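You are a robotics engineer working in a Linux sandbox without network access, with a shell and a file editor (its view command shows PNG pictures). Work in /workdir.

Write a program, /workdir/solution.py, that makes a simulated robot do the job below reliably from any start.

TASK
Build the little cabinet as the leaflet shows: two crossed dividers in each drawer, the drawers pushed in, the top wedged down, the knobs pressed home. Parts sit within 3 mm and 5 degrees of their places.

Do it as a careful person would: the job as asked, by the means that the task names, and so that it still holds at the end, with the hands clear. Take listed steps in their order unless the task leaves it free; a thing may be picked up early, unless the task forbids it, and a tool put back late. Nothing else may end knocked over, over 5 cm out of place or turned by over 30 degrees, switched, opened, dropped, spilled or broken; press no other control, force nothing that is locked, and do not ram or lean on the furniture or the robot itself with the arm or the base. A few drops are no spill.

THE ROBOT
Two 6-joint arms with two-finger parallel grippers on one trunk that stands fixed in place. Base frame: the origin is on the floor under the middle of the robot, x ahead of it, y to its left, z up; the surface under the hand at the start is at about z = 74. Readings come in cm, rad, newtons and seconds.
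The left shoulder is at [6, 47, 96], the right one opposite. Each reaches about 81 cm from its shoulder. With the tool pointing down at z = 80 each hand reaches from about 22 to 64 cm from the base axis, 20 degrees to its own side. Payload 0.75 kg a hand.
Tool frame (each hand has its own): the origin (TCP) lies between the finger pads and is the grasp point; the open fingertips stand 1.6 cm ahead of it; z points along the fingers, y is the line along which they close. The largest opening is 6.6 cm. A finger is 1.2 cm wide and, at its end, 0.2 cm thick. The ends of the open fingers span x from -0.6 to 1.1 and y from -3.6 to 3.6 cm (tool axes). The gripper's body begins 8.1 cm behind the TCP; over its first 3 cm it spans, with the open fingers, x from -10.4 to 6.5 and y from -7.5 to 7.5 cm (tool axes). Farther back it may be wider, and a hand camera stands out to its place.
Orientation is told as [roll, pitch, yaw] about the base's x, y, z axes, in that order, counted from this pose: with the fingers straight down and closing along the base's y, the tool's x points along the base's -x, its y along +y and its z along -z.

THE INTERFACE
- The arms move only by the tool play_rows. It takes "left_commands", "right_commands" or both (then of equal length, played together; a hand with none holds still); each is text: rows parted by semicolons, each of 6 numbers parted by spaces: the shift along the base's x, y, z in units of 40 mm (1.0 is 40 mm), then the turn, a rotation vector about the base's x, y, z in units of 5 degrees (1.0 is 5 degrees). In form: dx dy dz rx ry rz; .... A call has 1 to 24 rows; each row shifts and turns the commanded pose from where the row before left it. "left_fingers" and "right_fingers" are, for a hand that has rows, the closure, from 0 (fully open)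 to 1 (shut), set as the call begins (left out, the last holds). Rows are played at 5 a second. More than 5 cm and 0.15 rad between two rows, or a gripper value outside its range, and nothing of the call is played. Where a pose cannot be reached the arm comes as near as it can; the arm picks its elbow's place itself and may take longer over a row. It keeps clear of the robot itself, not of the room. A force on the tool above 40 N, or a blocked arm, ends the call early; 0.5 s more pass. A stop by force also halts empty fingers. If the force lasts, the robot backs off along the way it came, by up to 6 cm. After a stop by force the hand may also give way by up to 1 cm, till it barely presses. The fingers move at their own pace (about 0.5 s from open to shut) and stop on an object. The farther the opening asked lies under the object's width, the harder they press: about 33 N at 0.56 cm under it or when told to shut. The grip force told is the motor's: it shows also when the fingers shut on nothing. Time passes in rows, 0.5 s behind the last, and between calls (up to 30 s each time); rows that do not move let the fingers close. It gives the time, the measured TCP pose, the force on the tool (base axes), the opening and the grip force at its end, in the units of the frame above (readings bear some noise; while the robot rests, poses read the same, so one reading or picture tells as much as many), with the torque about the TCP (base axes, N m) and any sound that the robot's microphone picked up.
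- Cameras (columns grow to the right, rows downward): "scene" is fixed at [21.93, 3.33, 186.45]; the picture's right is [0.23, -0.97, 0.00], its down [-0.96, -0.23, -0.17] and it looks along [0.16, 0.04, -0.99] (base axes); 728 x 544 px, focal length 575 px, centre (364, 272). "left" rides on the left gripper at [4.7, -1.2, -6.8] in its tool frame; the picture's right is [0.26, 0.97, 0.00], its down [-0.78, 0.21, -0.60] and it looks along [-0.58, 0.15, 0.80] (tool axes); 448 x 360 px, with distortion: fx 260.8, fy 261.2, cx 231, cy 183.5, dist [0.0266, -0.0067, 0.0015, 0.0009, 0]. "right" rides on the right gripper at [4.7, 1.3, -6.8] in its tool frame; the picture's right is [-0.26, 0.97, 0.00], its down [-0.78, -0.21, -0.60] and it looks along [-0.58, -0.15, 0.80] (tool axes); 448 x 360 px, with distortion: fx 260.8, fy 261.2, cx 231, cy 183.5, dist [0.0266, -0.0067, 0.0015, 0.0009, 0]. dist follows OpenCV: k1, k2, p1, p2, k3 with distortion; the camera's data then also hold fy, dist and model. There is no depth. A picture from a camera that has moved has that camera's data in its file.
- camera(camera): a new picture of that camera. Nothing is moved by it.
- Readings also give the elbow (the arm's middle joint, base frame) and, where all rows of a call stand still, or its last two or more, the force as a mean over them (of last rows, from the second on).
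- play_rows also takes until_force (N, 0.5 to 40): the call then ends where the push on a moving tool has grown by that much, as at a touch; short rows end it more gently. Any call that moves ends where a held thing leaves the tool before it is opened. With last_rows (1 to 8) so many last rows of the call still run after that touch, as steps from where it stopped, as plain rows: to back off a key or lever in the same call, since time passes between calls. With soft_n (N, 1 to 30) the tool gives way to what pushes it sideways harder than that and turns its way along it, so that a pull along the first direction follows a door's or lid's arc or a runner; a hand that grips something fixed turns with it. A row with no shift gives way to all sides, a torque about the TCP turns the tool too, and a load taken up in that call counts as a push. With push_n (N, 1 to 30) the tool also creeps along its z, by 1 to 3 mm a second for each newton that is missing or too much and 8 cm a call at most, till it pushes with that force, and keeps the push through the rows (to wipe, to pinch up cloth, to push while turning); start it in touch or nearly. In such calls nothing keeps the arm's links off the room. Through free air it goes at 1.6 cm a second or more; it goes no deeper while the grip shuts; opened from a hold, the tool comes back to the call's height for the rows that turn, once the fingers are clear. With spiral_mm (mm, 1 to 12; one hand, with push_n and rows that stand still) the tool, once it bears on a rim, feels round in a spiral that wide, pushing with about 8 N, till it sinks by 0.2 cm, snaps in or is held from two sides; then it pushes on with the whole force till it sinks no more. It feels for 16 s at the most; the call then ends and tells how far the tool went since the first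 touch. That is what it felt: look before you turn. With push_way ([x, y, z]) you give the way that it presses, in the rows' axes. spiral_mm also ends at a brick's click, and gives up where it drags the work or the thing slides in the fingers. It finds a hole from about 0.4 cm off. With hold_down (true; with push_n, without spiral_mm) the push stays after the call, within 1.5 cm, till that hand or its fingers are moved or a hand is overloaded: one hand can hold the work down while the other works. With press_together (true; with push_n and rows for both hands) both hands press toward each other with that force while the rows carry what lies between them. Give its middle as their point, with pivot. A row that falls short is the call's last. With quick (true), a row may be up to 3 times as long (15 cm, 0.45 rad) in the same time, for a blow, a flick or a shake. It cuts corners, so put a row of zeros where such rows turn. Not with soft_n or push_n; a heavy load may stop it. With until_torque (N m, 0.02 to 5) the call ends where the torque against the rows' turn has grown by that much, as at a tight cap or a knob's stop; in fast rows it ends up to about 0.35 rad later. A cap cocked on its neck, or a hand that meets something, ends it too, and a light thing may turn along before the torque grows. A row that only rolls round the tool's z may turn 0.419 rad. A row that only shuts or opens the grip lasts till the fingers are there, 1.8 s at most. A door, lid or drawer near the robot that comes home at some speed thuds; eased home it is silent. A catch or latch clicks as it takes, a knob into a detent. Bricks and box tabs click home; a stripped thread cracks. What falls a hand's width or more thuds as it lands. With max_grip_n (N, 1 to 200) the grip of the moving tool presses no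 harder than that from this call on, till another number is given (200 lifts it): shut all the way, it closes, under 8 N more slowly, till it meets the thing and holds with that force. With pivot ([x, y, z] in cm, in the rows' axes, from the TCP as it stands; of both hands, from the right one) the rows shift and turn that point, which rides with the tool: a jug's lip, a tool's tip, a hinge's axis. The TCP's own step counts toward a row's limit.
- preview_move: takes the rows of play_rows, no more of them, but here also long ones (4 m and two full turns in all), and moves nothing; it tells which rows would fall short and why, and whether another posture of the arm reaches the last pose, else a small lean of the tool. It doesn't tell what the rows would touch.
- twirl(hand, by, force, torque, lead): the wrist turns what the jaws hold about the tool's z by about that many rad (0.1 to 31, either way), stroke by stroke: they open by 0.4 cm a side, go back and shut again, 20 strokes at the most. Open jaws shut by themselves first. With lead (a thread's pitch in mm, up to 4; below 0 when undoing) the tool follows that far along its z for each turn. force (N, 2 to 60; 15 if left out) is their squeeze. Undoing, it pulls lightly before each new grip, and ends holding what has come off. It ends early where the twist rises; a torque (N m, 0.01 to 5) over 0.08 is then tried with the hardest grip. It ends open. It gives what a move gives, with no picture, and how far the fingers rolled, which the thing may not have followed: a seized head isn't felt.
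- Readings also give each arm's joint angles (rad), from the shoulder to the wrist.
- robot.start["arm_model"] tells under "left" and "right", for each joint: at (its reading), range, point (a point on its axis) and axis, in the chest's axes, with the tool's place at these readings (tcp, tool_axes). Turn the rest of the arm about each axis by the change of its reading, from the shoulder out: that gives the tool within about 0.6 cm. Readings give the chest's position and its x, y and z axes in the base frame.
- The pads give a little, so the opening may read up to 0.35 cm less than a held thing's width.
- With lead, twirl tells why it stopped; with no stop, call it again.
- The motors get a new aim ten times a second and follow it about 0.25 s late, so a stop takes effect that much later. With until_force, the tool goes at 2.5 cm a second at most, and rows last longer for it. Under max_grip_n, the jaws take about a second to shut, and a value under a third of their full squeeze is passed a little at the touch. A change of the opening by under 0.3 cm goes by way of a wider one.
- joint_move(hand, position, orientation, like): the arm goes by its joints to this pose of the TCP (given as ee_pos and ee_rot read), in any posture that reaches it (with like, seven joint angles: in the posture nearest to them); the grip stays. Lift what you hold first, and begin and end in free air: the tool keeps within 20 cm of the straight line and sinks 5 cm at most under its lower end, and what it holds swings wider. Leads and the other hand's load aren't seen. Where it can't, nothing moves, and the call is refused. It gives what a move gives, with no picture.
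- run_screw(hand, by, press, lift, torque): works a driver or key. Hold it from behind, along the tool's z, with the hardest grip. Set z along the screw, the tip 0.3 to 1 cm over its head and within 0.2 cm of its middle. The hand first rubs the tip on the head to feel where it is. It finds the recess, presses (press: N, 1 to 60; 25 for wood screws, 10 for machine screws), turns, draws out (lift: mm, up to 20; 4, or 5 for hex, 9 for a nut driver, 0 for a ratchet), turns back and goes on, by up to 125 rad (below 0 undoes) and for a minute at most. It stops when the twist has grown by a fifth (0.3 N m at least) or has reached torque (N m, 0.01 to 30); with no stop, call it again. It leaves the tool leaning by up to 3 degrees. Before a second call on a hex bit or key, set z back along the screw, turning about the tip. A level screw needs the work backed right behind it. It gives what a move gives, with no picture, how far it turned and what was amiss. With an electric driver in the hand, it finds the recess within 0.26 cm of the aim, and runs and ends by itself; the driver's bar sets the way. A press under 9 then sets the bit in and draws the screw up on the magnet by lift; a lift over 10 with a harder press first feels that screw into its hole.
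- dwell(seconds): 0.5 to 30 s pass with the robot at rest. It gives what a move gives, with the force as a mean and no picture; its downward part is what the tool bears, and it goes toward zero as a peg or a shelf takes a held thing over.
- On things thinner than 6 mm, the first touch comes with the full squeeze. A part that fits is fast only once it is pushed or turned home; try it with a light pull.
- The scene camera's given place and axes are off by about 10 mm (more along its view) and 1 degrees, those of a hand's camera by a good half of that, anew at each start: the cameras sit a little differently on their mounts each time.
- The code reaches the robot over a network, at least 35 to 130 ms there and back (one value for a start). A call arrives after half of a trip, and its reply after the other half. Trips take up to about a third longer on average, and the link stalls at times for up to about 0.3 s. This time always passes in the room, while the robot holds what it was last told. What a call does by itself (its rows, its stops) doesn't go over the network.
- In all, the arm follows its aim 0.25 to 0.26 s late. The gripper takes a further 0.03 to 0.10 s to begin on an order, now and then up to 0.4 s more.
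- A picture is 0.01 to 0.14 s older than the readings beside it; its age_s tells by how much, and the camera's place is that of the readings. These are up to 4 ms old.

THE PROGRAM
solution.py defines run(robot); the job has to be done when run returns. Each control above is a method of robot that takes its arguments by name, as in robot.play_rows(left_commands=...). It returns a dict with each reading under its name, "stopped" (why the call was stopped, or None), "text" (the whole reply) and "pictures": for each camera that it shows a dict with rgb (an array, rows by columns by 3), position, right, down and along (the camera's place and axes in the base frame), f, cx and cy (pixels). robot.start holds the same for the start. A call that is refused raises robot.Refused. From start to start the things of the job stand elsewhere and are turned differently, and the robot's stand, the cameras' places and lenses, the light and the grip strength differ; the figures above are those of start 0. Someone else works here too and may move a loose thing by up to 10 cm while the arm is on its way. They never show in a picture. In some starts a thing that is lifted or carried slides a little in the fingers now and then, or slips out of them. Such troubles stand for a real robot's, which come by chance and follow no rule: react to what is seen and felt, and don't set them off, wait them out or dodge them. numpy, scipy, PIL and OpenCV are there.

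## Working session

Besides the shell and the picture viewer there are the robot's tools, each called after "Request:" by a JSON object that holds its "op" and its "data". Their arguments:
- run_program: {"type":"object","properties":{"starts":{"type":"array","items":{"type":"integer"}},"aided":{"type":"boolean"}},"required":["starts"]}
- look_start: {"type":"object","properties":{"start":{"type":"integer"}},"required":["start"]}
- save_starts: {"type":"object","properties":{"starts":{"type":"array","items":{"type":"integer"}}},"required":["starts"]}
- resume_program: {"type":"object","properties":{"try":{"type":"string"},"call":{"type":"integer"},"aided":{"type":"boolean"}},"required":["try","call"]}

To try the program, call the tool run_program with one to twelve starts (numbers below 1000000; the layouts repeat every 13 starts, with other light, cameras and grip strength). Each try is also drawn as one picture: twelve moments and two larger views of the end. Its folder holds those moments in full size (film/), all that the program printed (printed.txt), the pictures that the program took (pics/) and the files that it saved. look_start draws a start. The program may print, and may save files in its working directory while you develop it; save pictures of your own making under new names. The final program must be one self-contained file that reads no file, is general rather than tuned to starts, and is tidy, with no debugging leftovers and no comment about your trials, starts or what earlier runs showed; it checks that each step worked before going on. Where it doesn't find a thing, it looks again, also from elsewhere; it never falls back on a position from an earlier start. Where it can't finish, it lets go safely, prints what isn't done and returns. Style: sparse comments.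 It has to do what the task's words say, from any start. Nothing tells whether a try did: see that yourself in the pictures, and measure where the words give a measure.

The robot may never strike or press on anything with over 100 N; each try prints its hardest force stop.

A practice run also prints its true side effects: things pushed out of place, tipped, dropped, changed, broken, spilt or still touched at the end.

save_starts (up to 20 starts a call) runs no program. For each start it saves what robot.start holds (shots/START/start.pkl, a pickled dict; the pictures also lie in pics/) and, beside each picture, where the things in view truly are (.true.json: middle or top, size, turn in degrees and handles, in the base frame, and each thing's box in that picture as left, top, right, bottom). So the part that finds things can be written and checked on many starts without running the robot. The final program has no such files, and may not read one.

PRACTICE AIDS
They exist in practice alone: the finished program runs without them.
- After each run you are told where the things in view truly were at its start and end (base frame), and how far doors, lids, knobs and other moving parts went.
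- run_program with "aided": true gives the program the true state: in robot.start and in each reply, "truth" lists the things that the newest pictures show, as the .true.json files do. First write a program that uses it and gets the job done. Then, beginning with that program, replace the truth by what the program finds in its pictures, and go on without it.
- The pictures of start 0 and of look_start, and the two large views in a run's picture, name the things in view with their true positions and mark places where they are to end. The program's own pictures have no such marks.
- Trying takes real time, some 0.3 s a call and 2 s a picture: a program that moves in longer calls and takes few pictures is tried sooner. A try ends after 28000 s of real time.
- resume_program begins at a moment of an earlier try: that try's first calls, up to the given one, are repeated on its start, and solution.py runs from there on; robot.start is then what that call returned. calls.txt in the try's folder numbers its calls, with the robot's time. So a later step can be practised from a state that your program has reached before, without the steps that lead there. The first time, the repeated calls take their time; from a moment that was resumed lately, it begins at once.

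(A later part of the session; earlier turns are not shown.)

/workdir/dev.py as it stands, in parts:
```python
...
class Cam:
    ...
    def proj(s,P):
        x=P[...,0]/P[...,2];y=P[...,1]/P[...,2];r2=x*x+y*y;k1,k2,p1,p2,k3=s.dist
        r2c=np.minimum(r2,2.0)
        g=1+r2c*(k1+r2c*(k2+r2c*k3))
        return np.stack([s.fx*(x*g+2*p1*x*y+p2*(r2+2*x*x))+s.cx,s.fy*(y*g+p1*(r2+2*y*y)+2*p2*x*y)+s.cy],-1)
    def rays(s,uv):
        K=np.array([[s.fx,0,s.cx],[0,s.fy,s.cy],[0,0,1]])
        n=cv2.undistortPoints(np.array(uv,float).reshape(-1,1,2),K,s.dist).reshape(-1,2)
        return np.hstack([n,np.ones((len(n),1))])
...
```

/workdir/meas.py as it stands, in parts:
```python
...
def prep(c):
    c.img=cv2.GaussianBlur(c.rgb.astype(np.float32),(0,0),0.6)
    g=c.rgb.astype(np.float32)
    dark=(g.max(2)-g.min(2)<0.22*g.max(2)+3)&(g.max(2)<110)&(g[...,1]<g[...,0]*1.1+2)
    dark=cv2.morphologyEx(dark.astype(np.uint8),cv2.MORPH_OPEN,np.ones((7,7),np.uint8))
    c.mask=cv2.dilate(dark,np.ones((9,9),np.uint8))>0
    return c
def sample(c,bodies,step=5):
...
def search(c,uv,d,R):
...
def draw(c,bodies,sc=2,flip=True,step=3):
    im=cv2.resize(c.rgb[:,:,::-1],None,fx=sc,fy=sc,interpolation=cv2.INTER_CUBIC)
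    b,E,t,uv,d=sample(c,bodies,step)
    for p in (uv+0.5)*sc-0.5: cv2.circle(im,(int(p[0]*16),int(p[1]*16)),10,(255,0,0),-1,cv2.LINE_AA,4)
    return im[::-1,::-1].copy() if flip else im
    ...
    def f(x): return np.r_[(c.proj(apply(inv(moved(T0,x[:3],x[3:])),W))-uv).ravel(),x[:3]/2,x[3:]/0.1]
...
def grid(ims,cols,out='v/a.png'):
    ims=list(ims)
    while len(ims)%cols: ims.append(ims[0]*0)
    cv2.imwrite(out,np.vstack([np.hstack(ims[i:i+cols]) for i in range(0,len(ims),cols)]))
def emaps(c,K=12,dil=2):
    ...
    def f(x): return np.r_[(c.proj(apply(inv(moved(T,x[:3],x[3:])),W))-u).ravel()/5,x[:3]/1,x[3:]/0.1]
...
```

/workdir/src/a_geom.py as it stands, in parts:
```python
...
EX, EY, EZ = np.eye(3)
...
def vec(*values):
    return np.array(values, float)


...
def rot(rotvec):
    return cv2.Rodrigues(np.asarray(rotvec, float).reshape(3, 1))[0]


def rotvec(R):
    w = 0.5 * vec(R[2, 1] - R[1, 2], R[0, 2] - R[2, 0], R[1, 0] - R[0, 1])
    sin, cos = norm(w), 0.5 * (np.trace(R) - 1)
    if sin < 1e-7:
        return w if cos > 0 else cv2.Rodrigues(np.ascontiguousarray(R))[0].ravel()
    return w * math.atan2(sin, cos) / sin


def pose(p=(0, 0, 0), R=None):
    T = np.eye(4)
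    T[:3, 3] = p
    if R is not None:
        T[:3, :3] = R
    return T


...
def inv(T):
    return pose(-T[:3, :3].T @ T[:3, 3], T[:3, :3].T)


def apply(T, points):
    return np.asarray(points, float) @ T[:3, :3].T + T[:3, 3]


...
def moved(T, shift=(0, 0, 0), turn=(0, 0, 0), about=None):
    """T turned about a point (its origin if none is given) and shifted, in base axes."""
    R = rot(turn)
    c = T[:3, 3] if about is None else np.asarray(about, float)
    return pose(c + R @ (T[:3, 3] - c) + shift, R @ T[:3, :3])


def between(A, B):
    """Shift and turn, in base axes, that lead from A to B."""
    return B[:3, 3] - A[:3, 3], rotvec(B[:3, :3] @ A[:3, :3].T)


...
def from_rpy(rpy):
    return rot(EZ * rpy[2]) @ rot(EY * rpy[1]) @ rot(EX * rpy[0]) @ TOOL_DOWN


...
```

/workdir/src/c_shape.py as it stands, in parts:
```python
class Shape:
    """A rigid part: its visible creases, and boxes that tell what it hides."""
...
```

View /workdir/v/a.png

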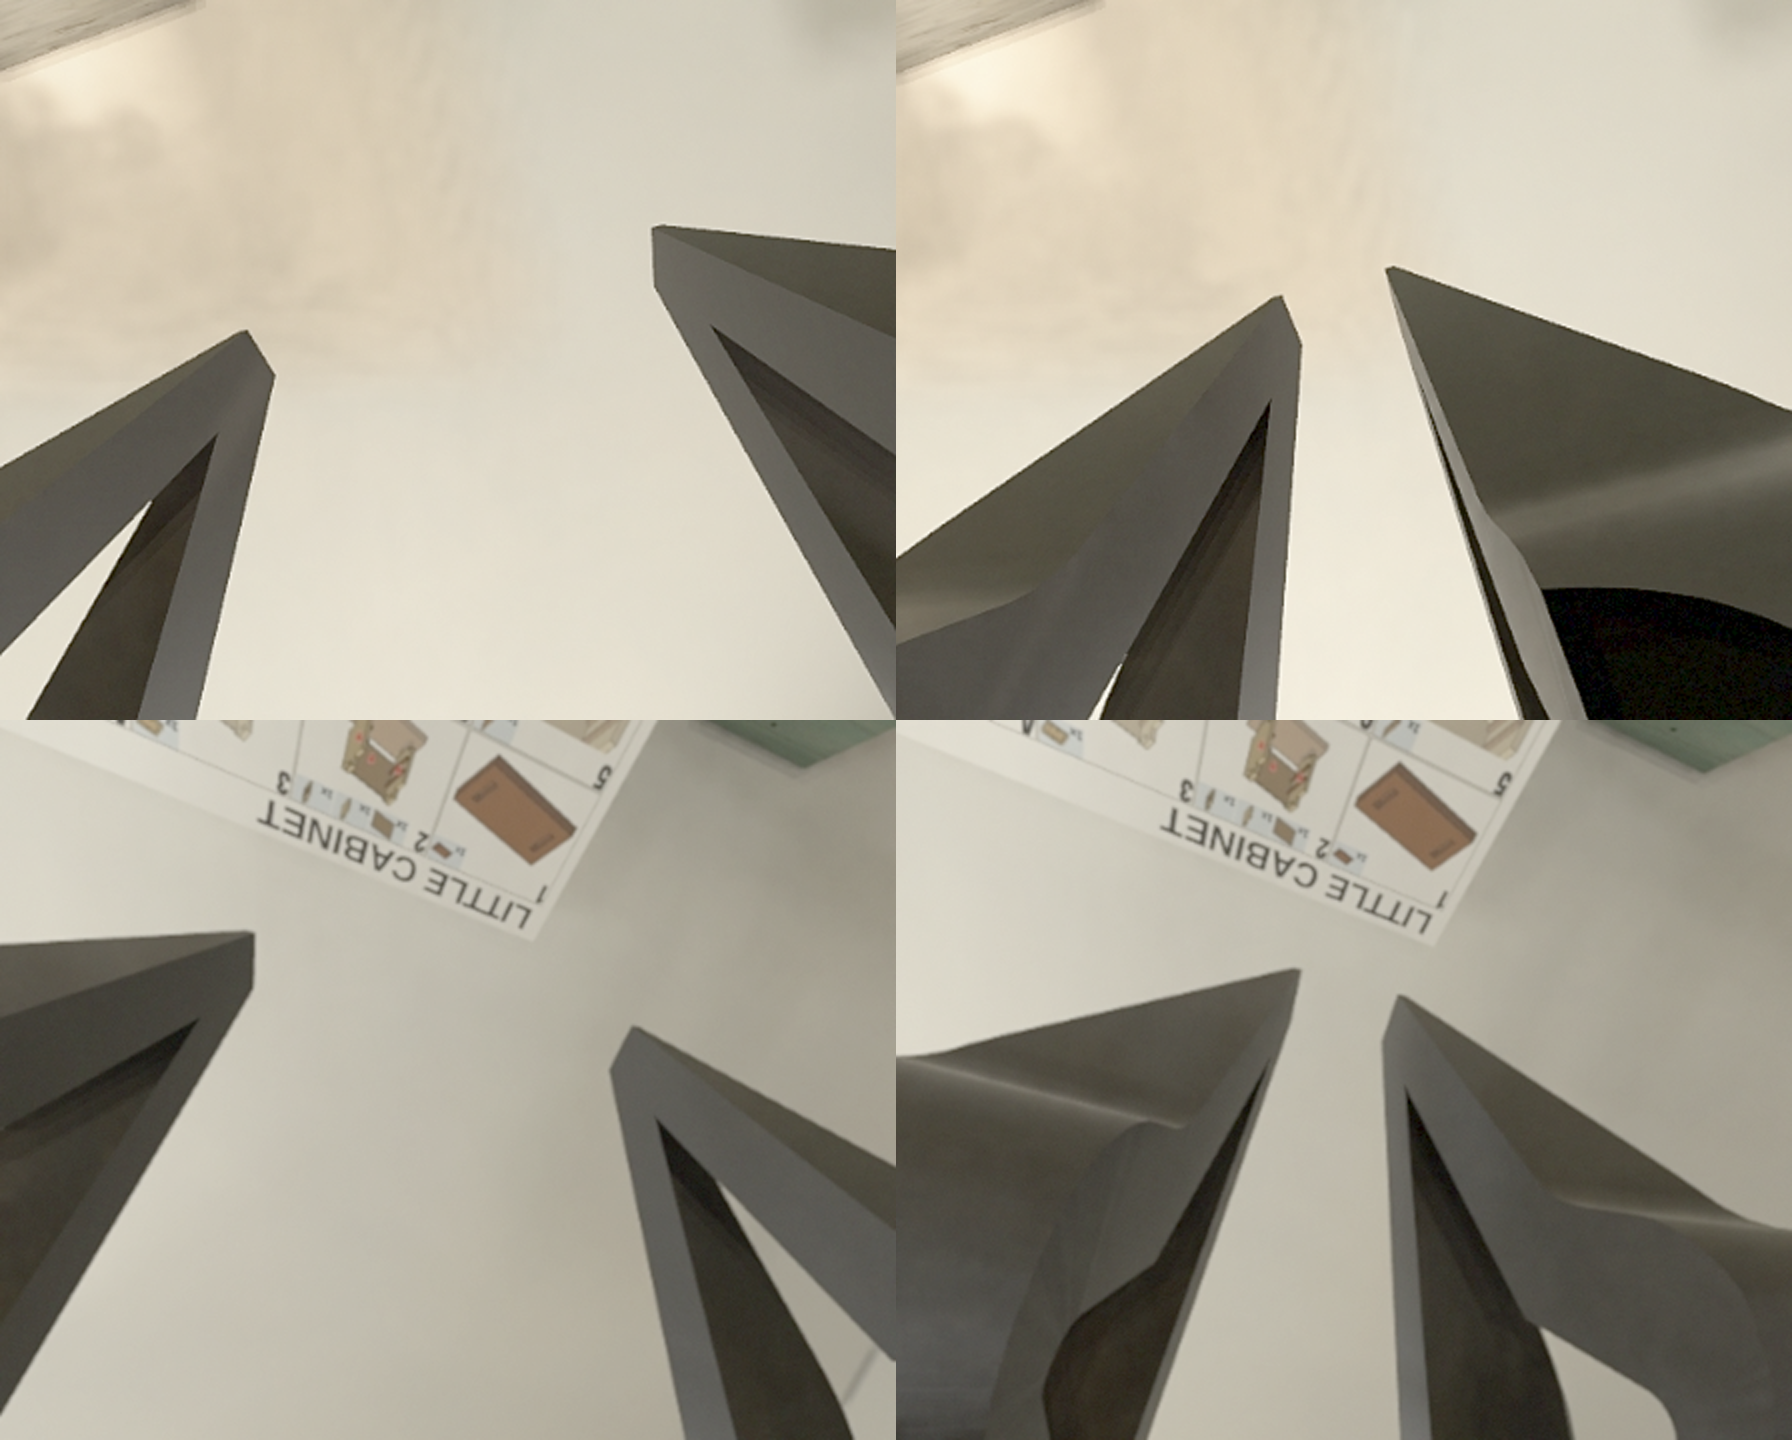

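```bash
cd /workdir; cat > t4.py <<'EOF'
exec(open('meas.py').read())
log=pickle.load(open('runs/005_start4/log.pkl','rb'))
def toolT(r,h): return pose(r[h+'_ee_pos'],from_rpy(r[h+'_ee_rot']))
F=[(h,r,Cam(c)) for n,h,r,c,T in log if n=='finger']
for h in ('left','right'):
    M=[]
    for s in range(13):
        d=pickle.load(open(f'shots/{s}/start.pkl','rb'));m=inv(toolT(d,h))@Cam(d['pictures'][h]).T
        M.append(np.r_[m[:3,3],rotvec(m[:3,:3])])
    print(h,np.mean(M,0).round(4).tolist(),np.std(M,0))
def bp(i,uv,sg,off):
    h,r,c=F[i];M=inv(toolT(r,h))@c.T;uv=(np.array(uv,float)-off+.5)/2-.5
    ry=c.rays(uv)@M[:3,:3].T;y=sg*r[h+'_finger_gap']/2
    print(M[:3,3]+ry*((y-M[1,3])/ry[:,1])[:,None])
bp(1,[[247,330],[275,376],[196,719],[0,519],[217,432],[140,719],[0,652]],-1,(0,0))
bp(1,[[652,229],[654,287],[895,716],[895,338],[709,323],[895,628],[895,455]],1,(0,0))
bp(0,[[254,934],[253,989],[0,1412],[0,1020],[198,1018]],-1,(0,720))
bp(0,[[632,1026],[610,1071],[685,1439],[895,1231],[656,1116]],1,(0,720))
def tri(i,j,a,b,sg,oa,ob):
    O=[];D=[]
    for k,uv,off in ((i,a,oa),(j,b,ob)):
        h,r,c=F[k];M=inv(toolT(r,h))@c.T;uv=(np.array(uv,float)-off+.5)/2-.5
        ry=c.rays(uv)@M[:3,:3].T;O.append(M[:3,3]-[0,sg*r[h+'_finger_gap']/2,0]);D.append(np.cross(ry[0],ry[1]))
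    d=np.cross(*D);d/=d[2]
    for z in (1.6,-2):
        p=np.linalg.solve(np.array([D[0],D[1],EZ]),[D[0]@O[0],D[1]@O[1],z]);print('outer',p)
tri(1,7,[[243,331],[0,467]],[[1277,297],[896,558]],-1,(0,0),(896,0))
tri(1,7,[[661,225],[895,249]],[[1393,266],[1791,410]],1,(0,0),(896,0))
EOF
python3 t4.py
```

```text
left [4.757, -1.2345, -6.853, -0.5436, -0.4188, 1.264] [0.022 0.032 0.018 0.001 0.001 0.001]
right [4.7339, 1.231, -6.8542, -0.4481, -0.5825, 1.7588] [0.046 0.037 0.022 0.001 0.001 0.001]
[[ 1.18  -3.3    0.36 ]
 [ 0.211 -3.3    0.36 ]
 [-0.91  -3.3   -4.399]
 [ 2.232 -3.3   -4.059]
 [ 0.731 -3.3   -1.544]
 [-0.121 -3.3   -4.669]
 [ 1.548 -3.3   -4.787]]
[[ 0.84   3.3    1.154]
 [-0.248  3.3    1.211]
 [-0.719  3.3   -5.042]
 [ 2.307  3.3   -4.1  ]
 [ 0.57   3.3   -1.223]
 [ 0.14   3.3   -4.78 ]
 [ 1.535  3.3   -4.347]]
[[ 1.464 -3.295  0.176]
 [ 0.611 -3.295  0.187]
 [-0.026 -3.295 -5.181]
 [ 2.656 -3.295 -4.25 ]
 [ 1.213 -3.295 -1.723]]
[[ 0.576  3.295  2.081]
 [-0.48   3.295  2.016]
 [-1.679  3.295 -4.171]
 [ 2.085  3.295 -3.912]
 [ 0.155  3.295 -0.16 ]]
outer [ 0.793 -0.027  1.6  ]
outer [ 1.563 -1.475 -2.   ]
outer [ 0.935 -0.459  1.6  ]
outer [ 1.677  1.094 -2.   ]
```

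```bash
cd /workdir; cat > m5.py <<'EOF'
exec(open('meas.py').read())
def toolT(r,h): return pose(r[h+'_ee_pos'],from_rpy(r[h+'_ee_rot']))
MOUNT={'left':pose((4.745,-1.233,-6.853),rot([-0.5436,-0.4188,1.264])),'right':pose((4.745,1.233,-6.853),rot([-0.4481,-0.5825,1.7588]))}
def finger(p,sg):
    V=lambda x,y,z:vec(x,sg*y,z)
    n=V(0,-1,0);z=p['zt']
    L=[(V(p['xa'],0,z),V(p['xb'],0,z),n,n,True),(V(p['xa'],0,z),V(p['xc'],0,-4.5),n,n,True),
       (V(p['xe'],p['ye'],z),V(p['xf'],p['yf'],-2.5),EX,EX,True),
       (V(p['hx'],0,p['hz']),V(p['hc'],0,-4),n,n,True),(V(p['hx'],0,p['hz']),V(p['hd'],0,-4),n,n,True),
       (V(p['xb'],0,z),V(p['xd'],0,-3),n,n,True)]
    return Shape(lines=L)
par=dict(zt=1.2,xa=-0.1,xb=0.9,xc=-0.8,xe=0.9,ye=0.1,xf=1.8,yf=1.5,hx=0.6,hz=-1.0,hc=0.1,hd=1.4,xd=2.0)
pics=[]
for s in range(13):
    d=pickle.load(open(f'shots/{s}/start.pkl','rb'))
    for h in ('left','right'): pics.append(((s,h),d[h+'_finger_gap'],d['pictures'][h]))
for n,h,r,c,T in pickle.load(open('runs/005_start4/log.pkl','rb')):
    if n=='finger' and r[h+'_finger_gap']>1: pics.append(((4,h),r[h+'_finger_gap'],c))
cams=[];mount={}
def bodies(p,gap): return [(finger(p,sg),pose((0,sg*gap/2,0))) for sg in (1,-1)]
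for key,gap,p in pics:
    c=prep(Cam(p));c.mask[:]=False;c.key=key;c.gap=gap;c.T=MOUNT[key[1]].copy()
    if key not in mount:
        B=bodies(par,gap);best=[]
        E=emaps(c);b,e,t,uv,d=sample(c,B,7)
        W=np.array([apply(B[bi][1],B[bi][0].ends[ei,0]+ti*(B[bi][0].ends[ei,1]-B[bi][0].ends[ei,0])) for bi,ei,ti in zip(b,e,t)])[e<3];d=d[e<3]
        k=np.round(np.arctan2(d[:,1],d[:,0])/np.pi*12).astype(int)%12
        G=np.stack(np.meshgrid(*[np.arange(-1.2,1.21,.08)]*3),-1).reshape(-1,3)
        u=np.round(c.proj(apply(inv(c.T),W[None]-G[:,None]))).astype(int)
        sc=E[k[None],np.clip(u[...,1],0,359),np.clip(u[...,0],0,447)].mean(1)
        mount[key]=moved(c.T,G[sc.argmax()])
    cams.append(c)
keys=list(mount);free=list(par)
for R in (8,6,5,4,3,2,2,1.5,1.5):
    N=6*len(keys)+len(free);rows=[];res=[];ws=[]
    for c in cams:
        ci=keys.index(c.key);c.T=mount[c.key];B=bodies(par,c.gap)
        b,E,t,uv,d=sample(c,B);tg,n,g=search(c,uv,d,R)
        def pts(B):
            W=np.zeros((len(b),3))
            for bi,(S,T) in enumerate(B):
                m=b==bi;W[m]=apply(T,S.ends[E[m],0]+t[m,None]*(S.ends[E[m],1]-S.ends[E[m],0]))
            return W
        W=pts(B);f=lambda T,W:np.sum((c.proj(apply(inv(T),W))-tg)*n,1)
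        r=f(c.T,W);J=np.zeros((len(r),N))
        for k in range(6):
            x=np.eye(6)[k]*1e-4;J[:,6*ci+k]=(f(moved(c.T,x[:3],x[3:]),W)-r)/1e-4
        for k,nm in enumerate(free): J[:,6*len(keys)+k]=(f(c.T,pts(bodies({**par,nm:par[nm]+1e-4},c.gap)))-r)/1e-4
        rows.append(J);res.append(r);ws.append(np.clip((g-2)/10,0,1))
    J=np.vstack(rows);r=np.concatenate(res);w0=np.concatenate(ws);x=np.zeros(N)
    pr=np.r_[np.tile([4,4,4,1e4,1e4,1e4],len(keys)),np.full(len(free),0.01)]
    pm=np.r_[np.concatenate([np.r_[between(mount[k],MOUNT[k[1]])] for k in keys]),np.zeros(len(free))]
    for it in range(8):
        e=r+J@x;w=w0/(1+(e/(max(0.35,R*0.6**it)))**2)**1.5
        H=J.T@(J*w[:,None])+np.diag(pr);x=np.linalg.solve(H,-J.T@(w*r)+pr*pm)
    for ci,k in enumerate(keys): mount[k]=moved(mount[k],x[6*ci:6*ci+3],x[6*ci+3:6*ci+6])
    for k,nm in enumerate(free): par[nm]+=x[6*len(keys)+k]
print(np.median(np.abs(e[w0>.5])),{k:round(float(v),3) for k,v in par.items()})
Dv=np.array([np.r_[between(MOUNT[k[1]],mount[k])] for k in keys]);print(Dv);print(Dv.std(0))
for c in cams: c.T=mount[c.key]
grid([draw(c,bodies(par,c.gap),1,step=6) for c in cams[:4]+cams[20:24]+cams[30:34]],4)
pickle.dump((par,mount),open('v/finger.pkl','wb'))
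EOF
python3 m5.py
```

```text
0.18901054718190624 {'zt': 1.509, 'xa': -0.181, 'xb': 0.824, 'xc': -1.211, 'xe': 0.853, 'ye': 0.065, 'xf': 1.869, 'yf': 1.129, 'hx': 0.426, 'hz': -0.585, 'hc': -0.245, 'hd': 1.366, 'xd': 1.942}
[[ 0.577 -0.164 -0.381  0.016 -0.     0.007]
 [-0.914  0.277  1.202 -0.03  -0.008 -0.019]
 [ 0.004  0.072 -0.418  0.027 -0.006  0.013]
 [-0.102 -0.192 -0.311 -0.02   0.004 -0.013]
 [ 0.42   0.015 -1.082  0.018 -0.004  0.006]
 [-0.004 -0.077  0.015 -0.04  -0.002 -0.012]
 [-0.266  0.139  0.665  0.023 -0.003  0.005]
 [ 0.117 -0.361 -0.117 -0.013  0.004 -0.014]
 [-0.195  0.577  0.087  0.017  0.007  0.006]
 [-0.267 -0.194  0.83  -0.036 -0.004 -0.006]
 [ 0.215  0.44  -0.155  0.024  0.008  0.012]
 [-0.326 -0.279  0.911 -0.033  0.001 -0.006]
 [ 0.008  0.382  0.056  0.027  0.005  0.003]
 [-0.116  0.952 -0.619 -0.009 -0.009  0.001]
 [ 0.24   0.421 -0.688  0.011  0.002  0.004]
 [-0.129  0.212  0.139 -0.044  0.    -0.009]
 [-0.212  0.299 -0.621  0.024 -0.006  0.005]
 [-0.155 -0.407 -0.136 -0.022 -0.01  -0.01 ]
 [ 0.07   0.267  0.522  0.025  0.015  0.016]
 [ 0.186 -0.08  -0.58  -0.025 -0.003 -0.001]
 [ 0.166  0.339  0.075  0.018  0.001  0.007]
 [-0.094 -0.068  0.092 -0.026 -0.001 -0.015]
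 [-0.261 -0.072  0.855  0.033  0.003  0.011]
 [-0.022 -0.75   0.131 -0.014 -0.002 -0.002]
 [ 0.483 -0.068 -0.181  0.025  0.002  0.   ]
 [ 0.574  0.205 -0.292 -0.027  0.006 -0.005]]
[0.314 0.348 0.548 0.025 0.006 0.009]
```

View /workdir/v/a.png

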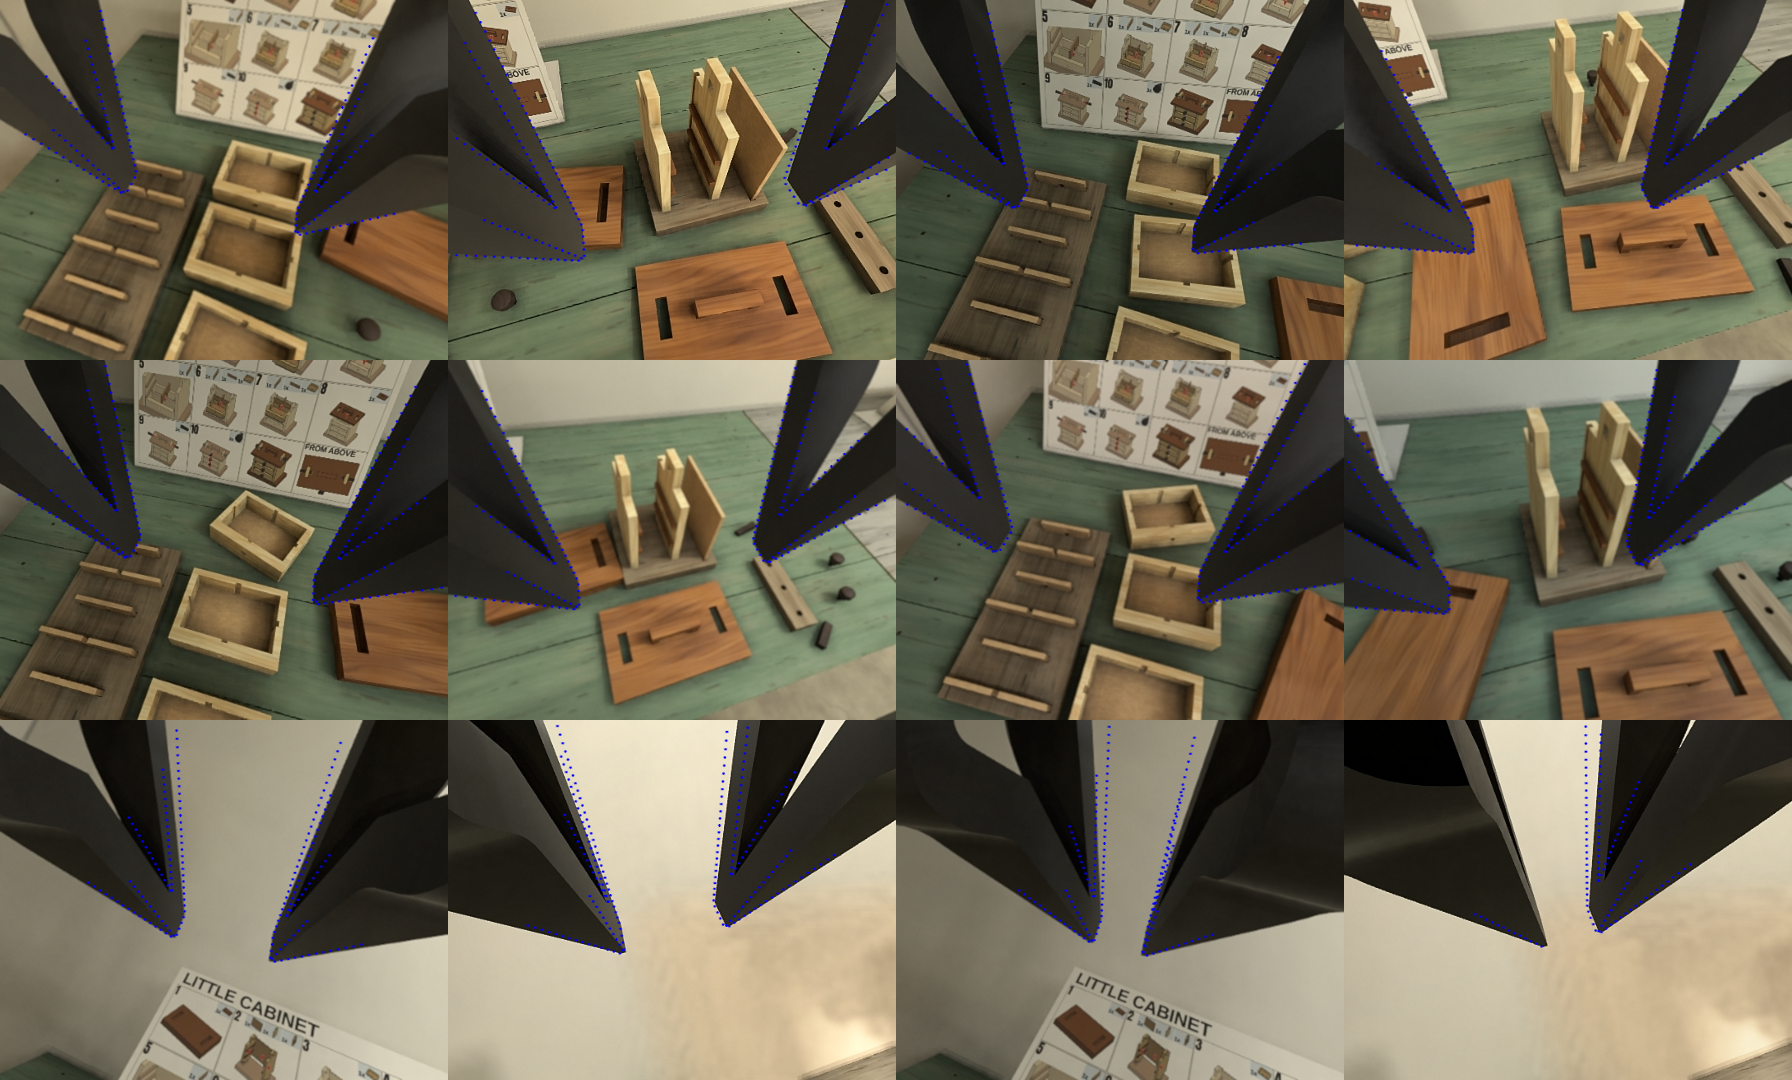

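```bash
cd /workdir; python3 - <<'EOF'
s=open('m5.py').read()
s=s.replace("V=lambda x,y,z:vec(x,sg*y,z)\n    n=V(0,-1,0)","V=lambda x,y,z:vec(x,sg*(y+p['y0']+p['ys']*(p['zt']-z)+p['yx']*(x-0.3)),z)\n    n=vec(0,-sg,-0.05)")
s=s.replace("par=dict(zt=1.2,xa=-0.1,xb=0.9,xc=-0.8,xe=0.9,ye=0.1,xf=1.8,yf=1.5,hx=0.6,hz=-1.0,hc=0.1,hd=1.4,xd=2.0)","par=dict(zt=1.5,xa=-0.2,xb=0.8,xc=-1.0,xe=0.85,ye=0.07,xf=1.8,yf=1.1,hx=0.43,hz=-0.6,hc=-0.1,hd=1.4,xd=2.0,y0=0,ys=0.05,yx=0)")
s=s.replace("(8,6,5,4,3,2,2,1.5,1.5)","(10,10,8,8,6,5,4,3,2,2,1.5,1.5)")
open('m5.py','w').write(s)
EOF
python3 m5.py
```

```text
0.09160273447754581 {'zt': 1.469, 'xa': -0.144, 'xb': 0.837, 'xc': -2.253, 'xe': 0.834, 'ye': 0.178, 'xf': 1.639, 'yf': 1.456, 'hx': 0.216, 'hz': -0.312, 'hc': -1.1, 'hd': 0.921, 'xd': 1.69, 'y0': 0.002, 'ys': 0.102, 'yx': 0.016}
[[ 0.622 -0.45  -0.339 -0.008 -0.001  0.001]
 [-1.023  0.66   1.392  0.006 -0.006 -0.005]
 [-0.027 -0.263 -0.464 -0.    -0.001  0.003]
 [-0.14   0.133 -0.371  0.006  0.009 -0.002]
 [ 0.462 -0.289 -1.172 -0.003 -0.004 -0.002]
 [-0.008  0.342  0.078 -0.003 -0.005  0.003]
 [-0.275 -0.151  0.684 -0.004 -0.004 -0.004]
 [ 0.157 -0.039 -0.104  0.015 -0.    -0.003]
 [-0.219  0.339  0.049 -0.004  0.012 -0.002]
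 [-0.3    0.145  0.909 -0.005 -0.003  0.009]
 [ 0.266  0.183 -0.181  0.003  0.005  0.003]
 [-0.345 -0.027  0.911 -0.01   0.003  0.003]
 [ 0.022  0.081  0.055  0.002  0.003 -0.009]
 [-0.185  1.258 -0.823 -0.005  0.004  0.006]
 [ 0.291  0.146 -0.759 -0.011 -0.001 -0.005]
 [-0.165  0.692  0.249 -0.002 -0.002  0.009]
 [-0.272  0.002 -0.746  0.     0.003 -0.004]
 [-0.177 -0.106 -0.17   0.005 -0.007  0.   ]
 [ 0.105 -0.006  0.566  0.001  0.01   0.006]
 [ 0.2    0.288 -0.615  0.003 -0.004  0.011]
 [ 0.216  0.017  0.113 -0.009 -0.005 -0.006]
 [-0.114  0.337  0.14   0.01  -0.001 -0.   ]
 [-0.278 -0.39   0.939  0.004  0.001  0.   ]
 [-0.006 -0.609  0.078 -0.003 -0.001  0.003]
 [ 0.545 -0.364 -0.133  0.002 -0.003 -0.008]
 [ 0.648  0.536 -0.29  -0.005  0.002  0.004]]
[0.354 0.398 0.607 0.006 0.005 0.005]
```

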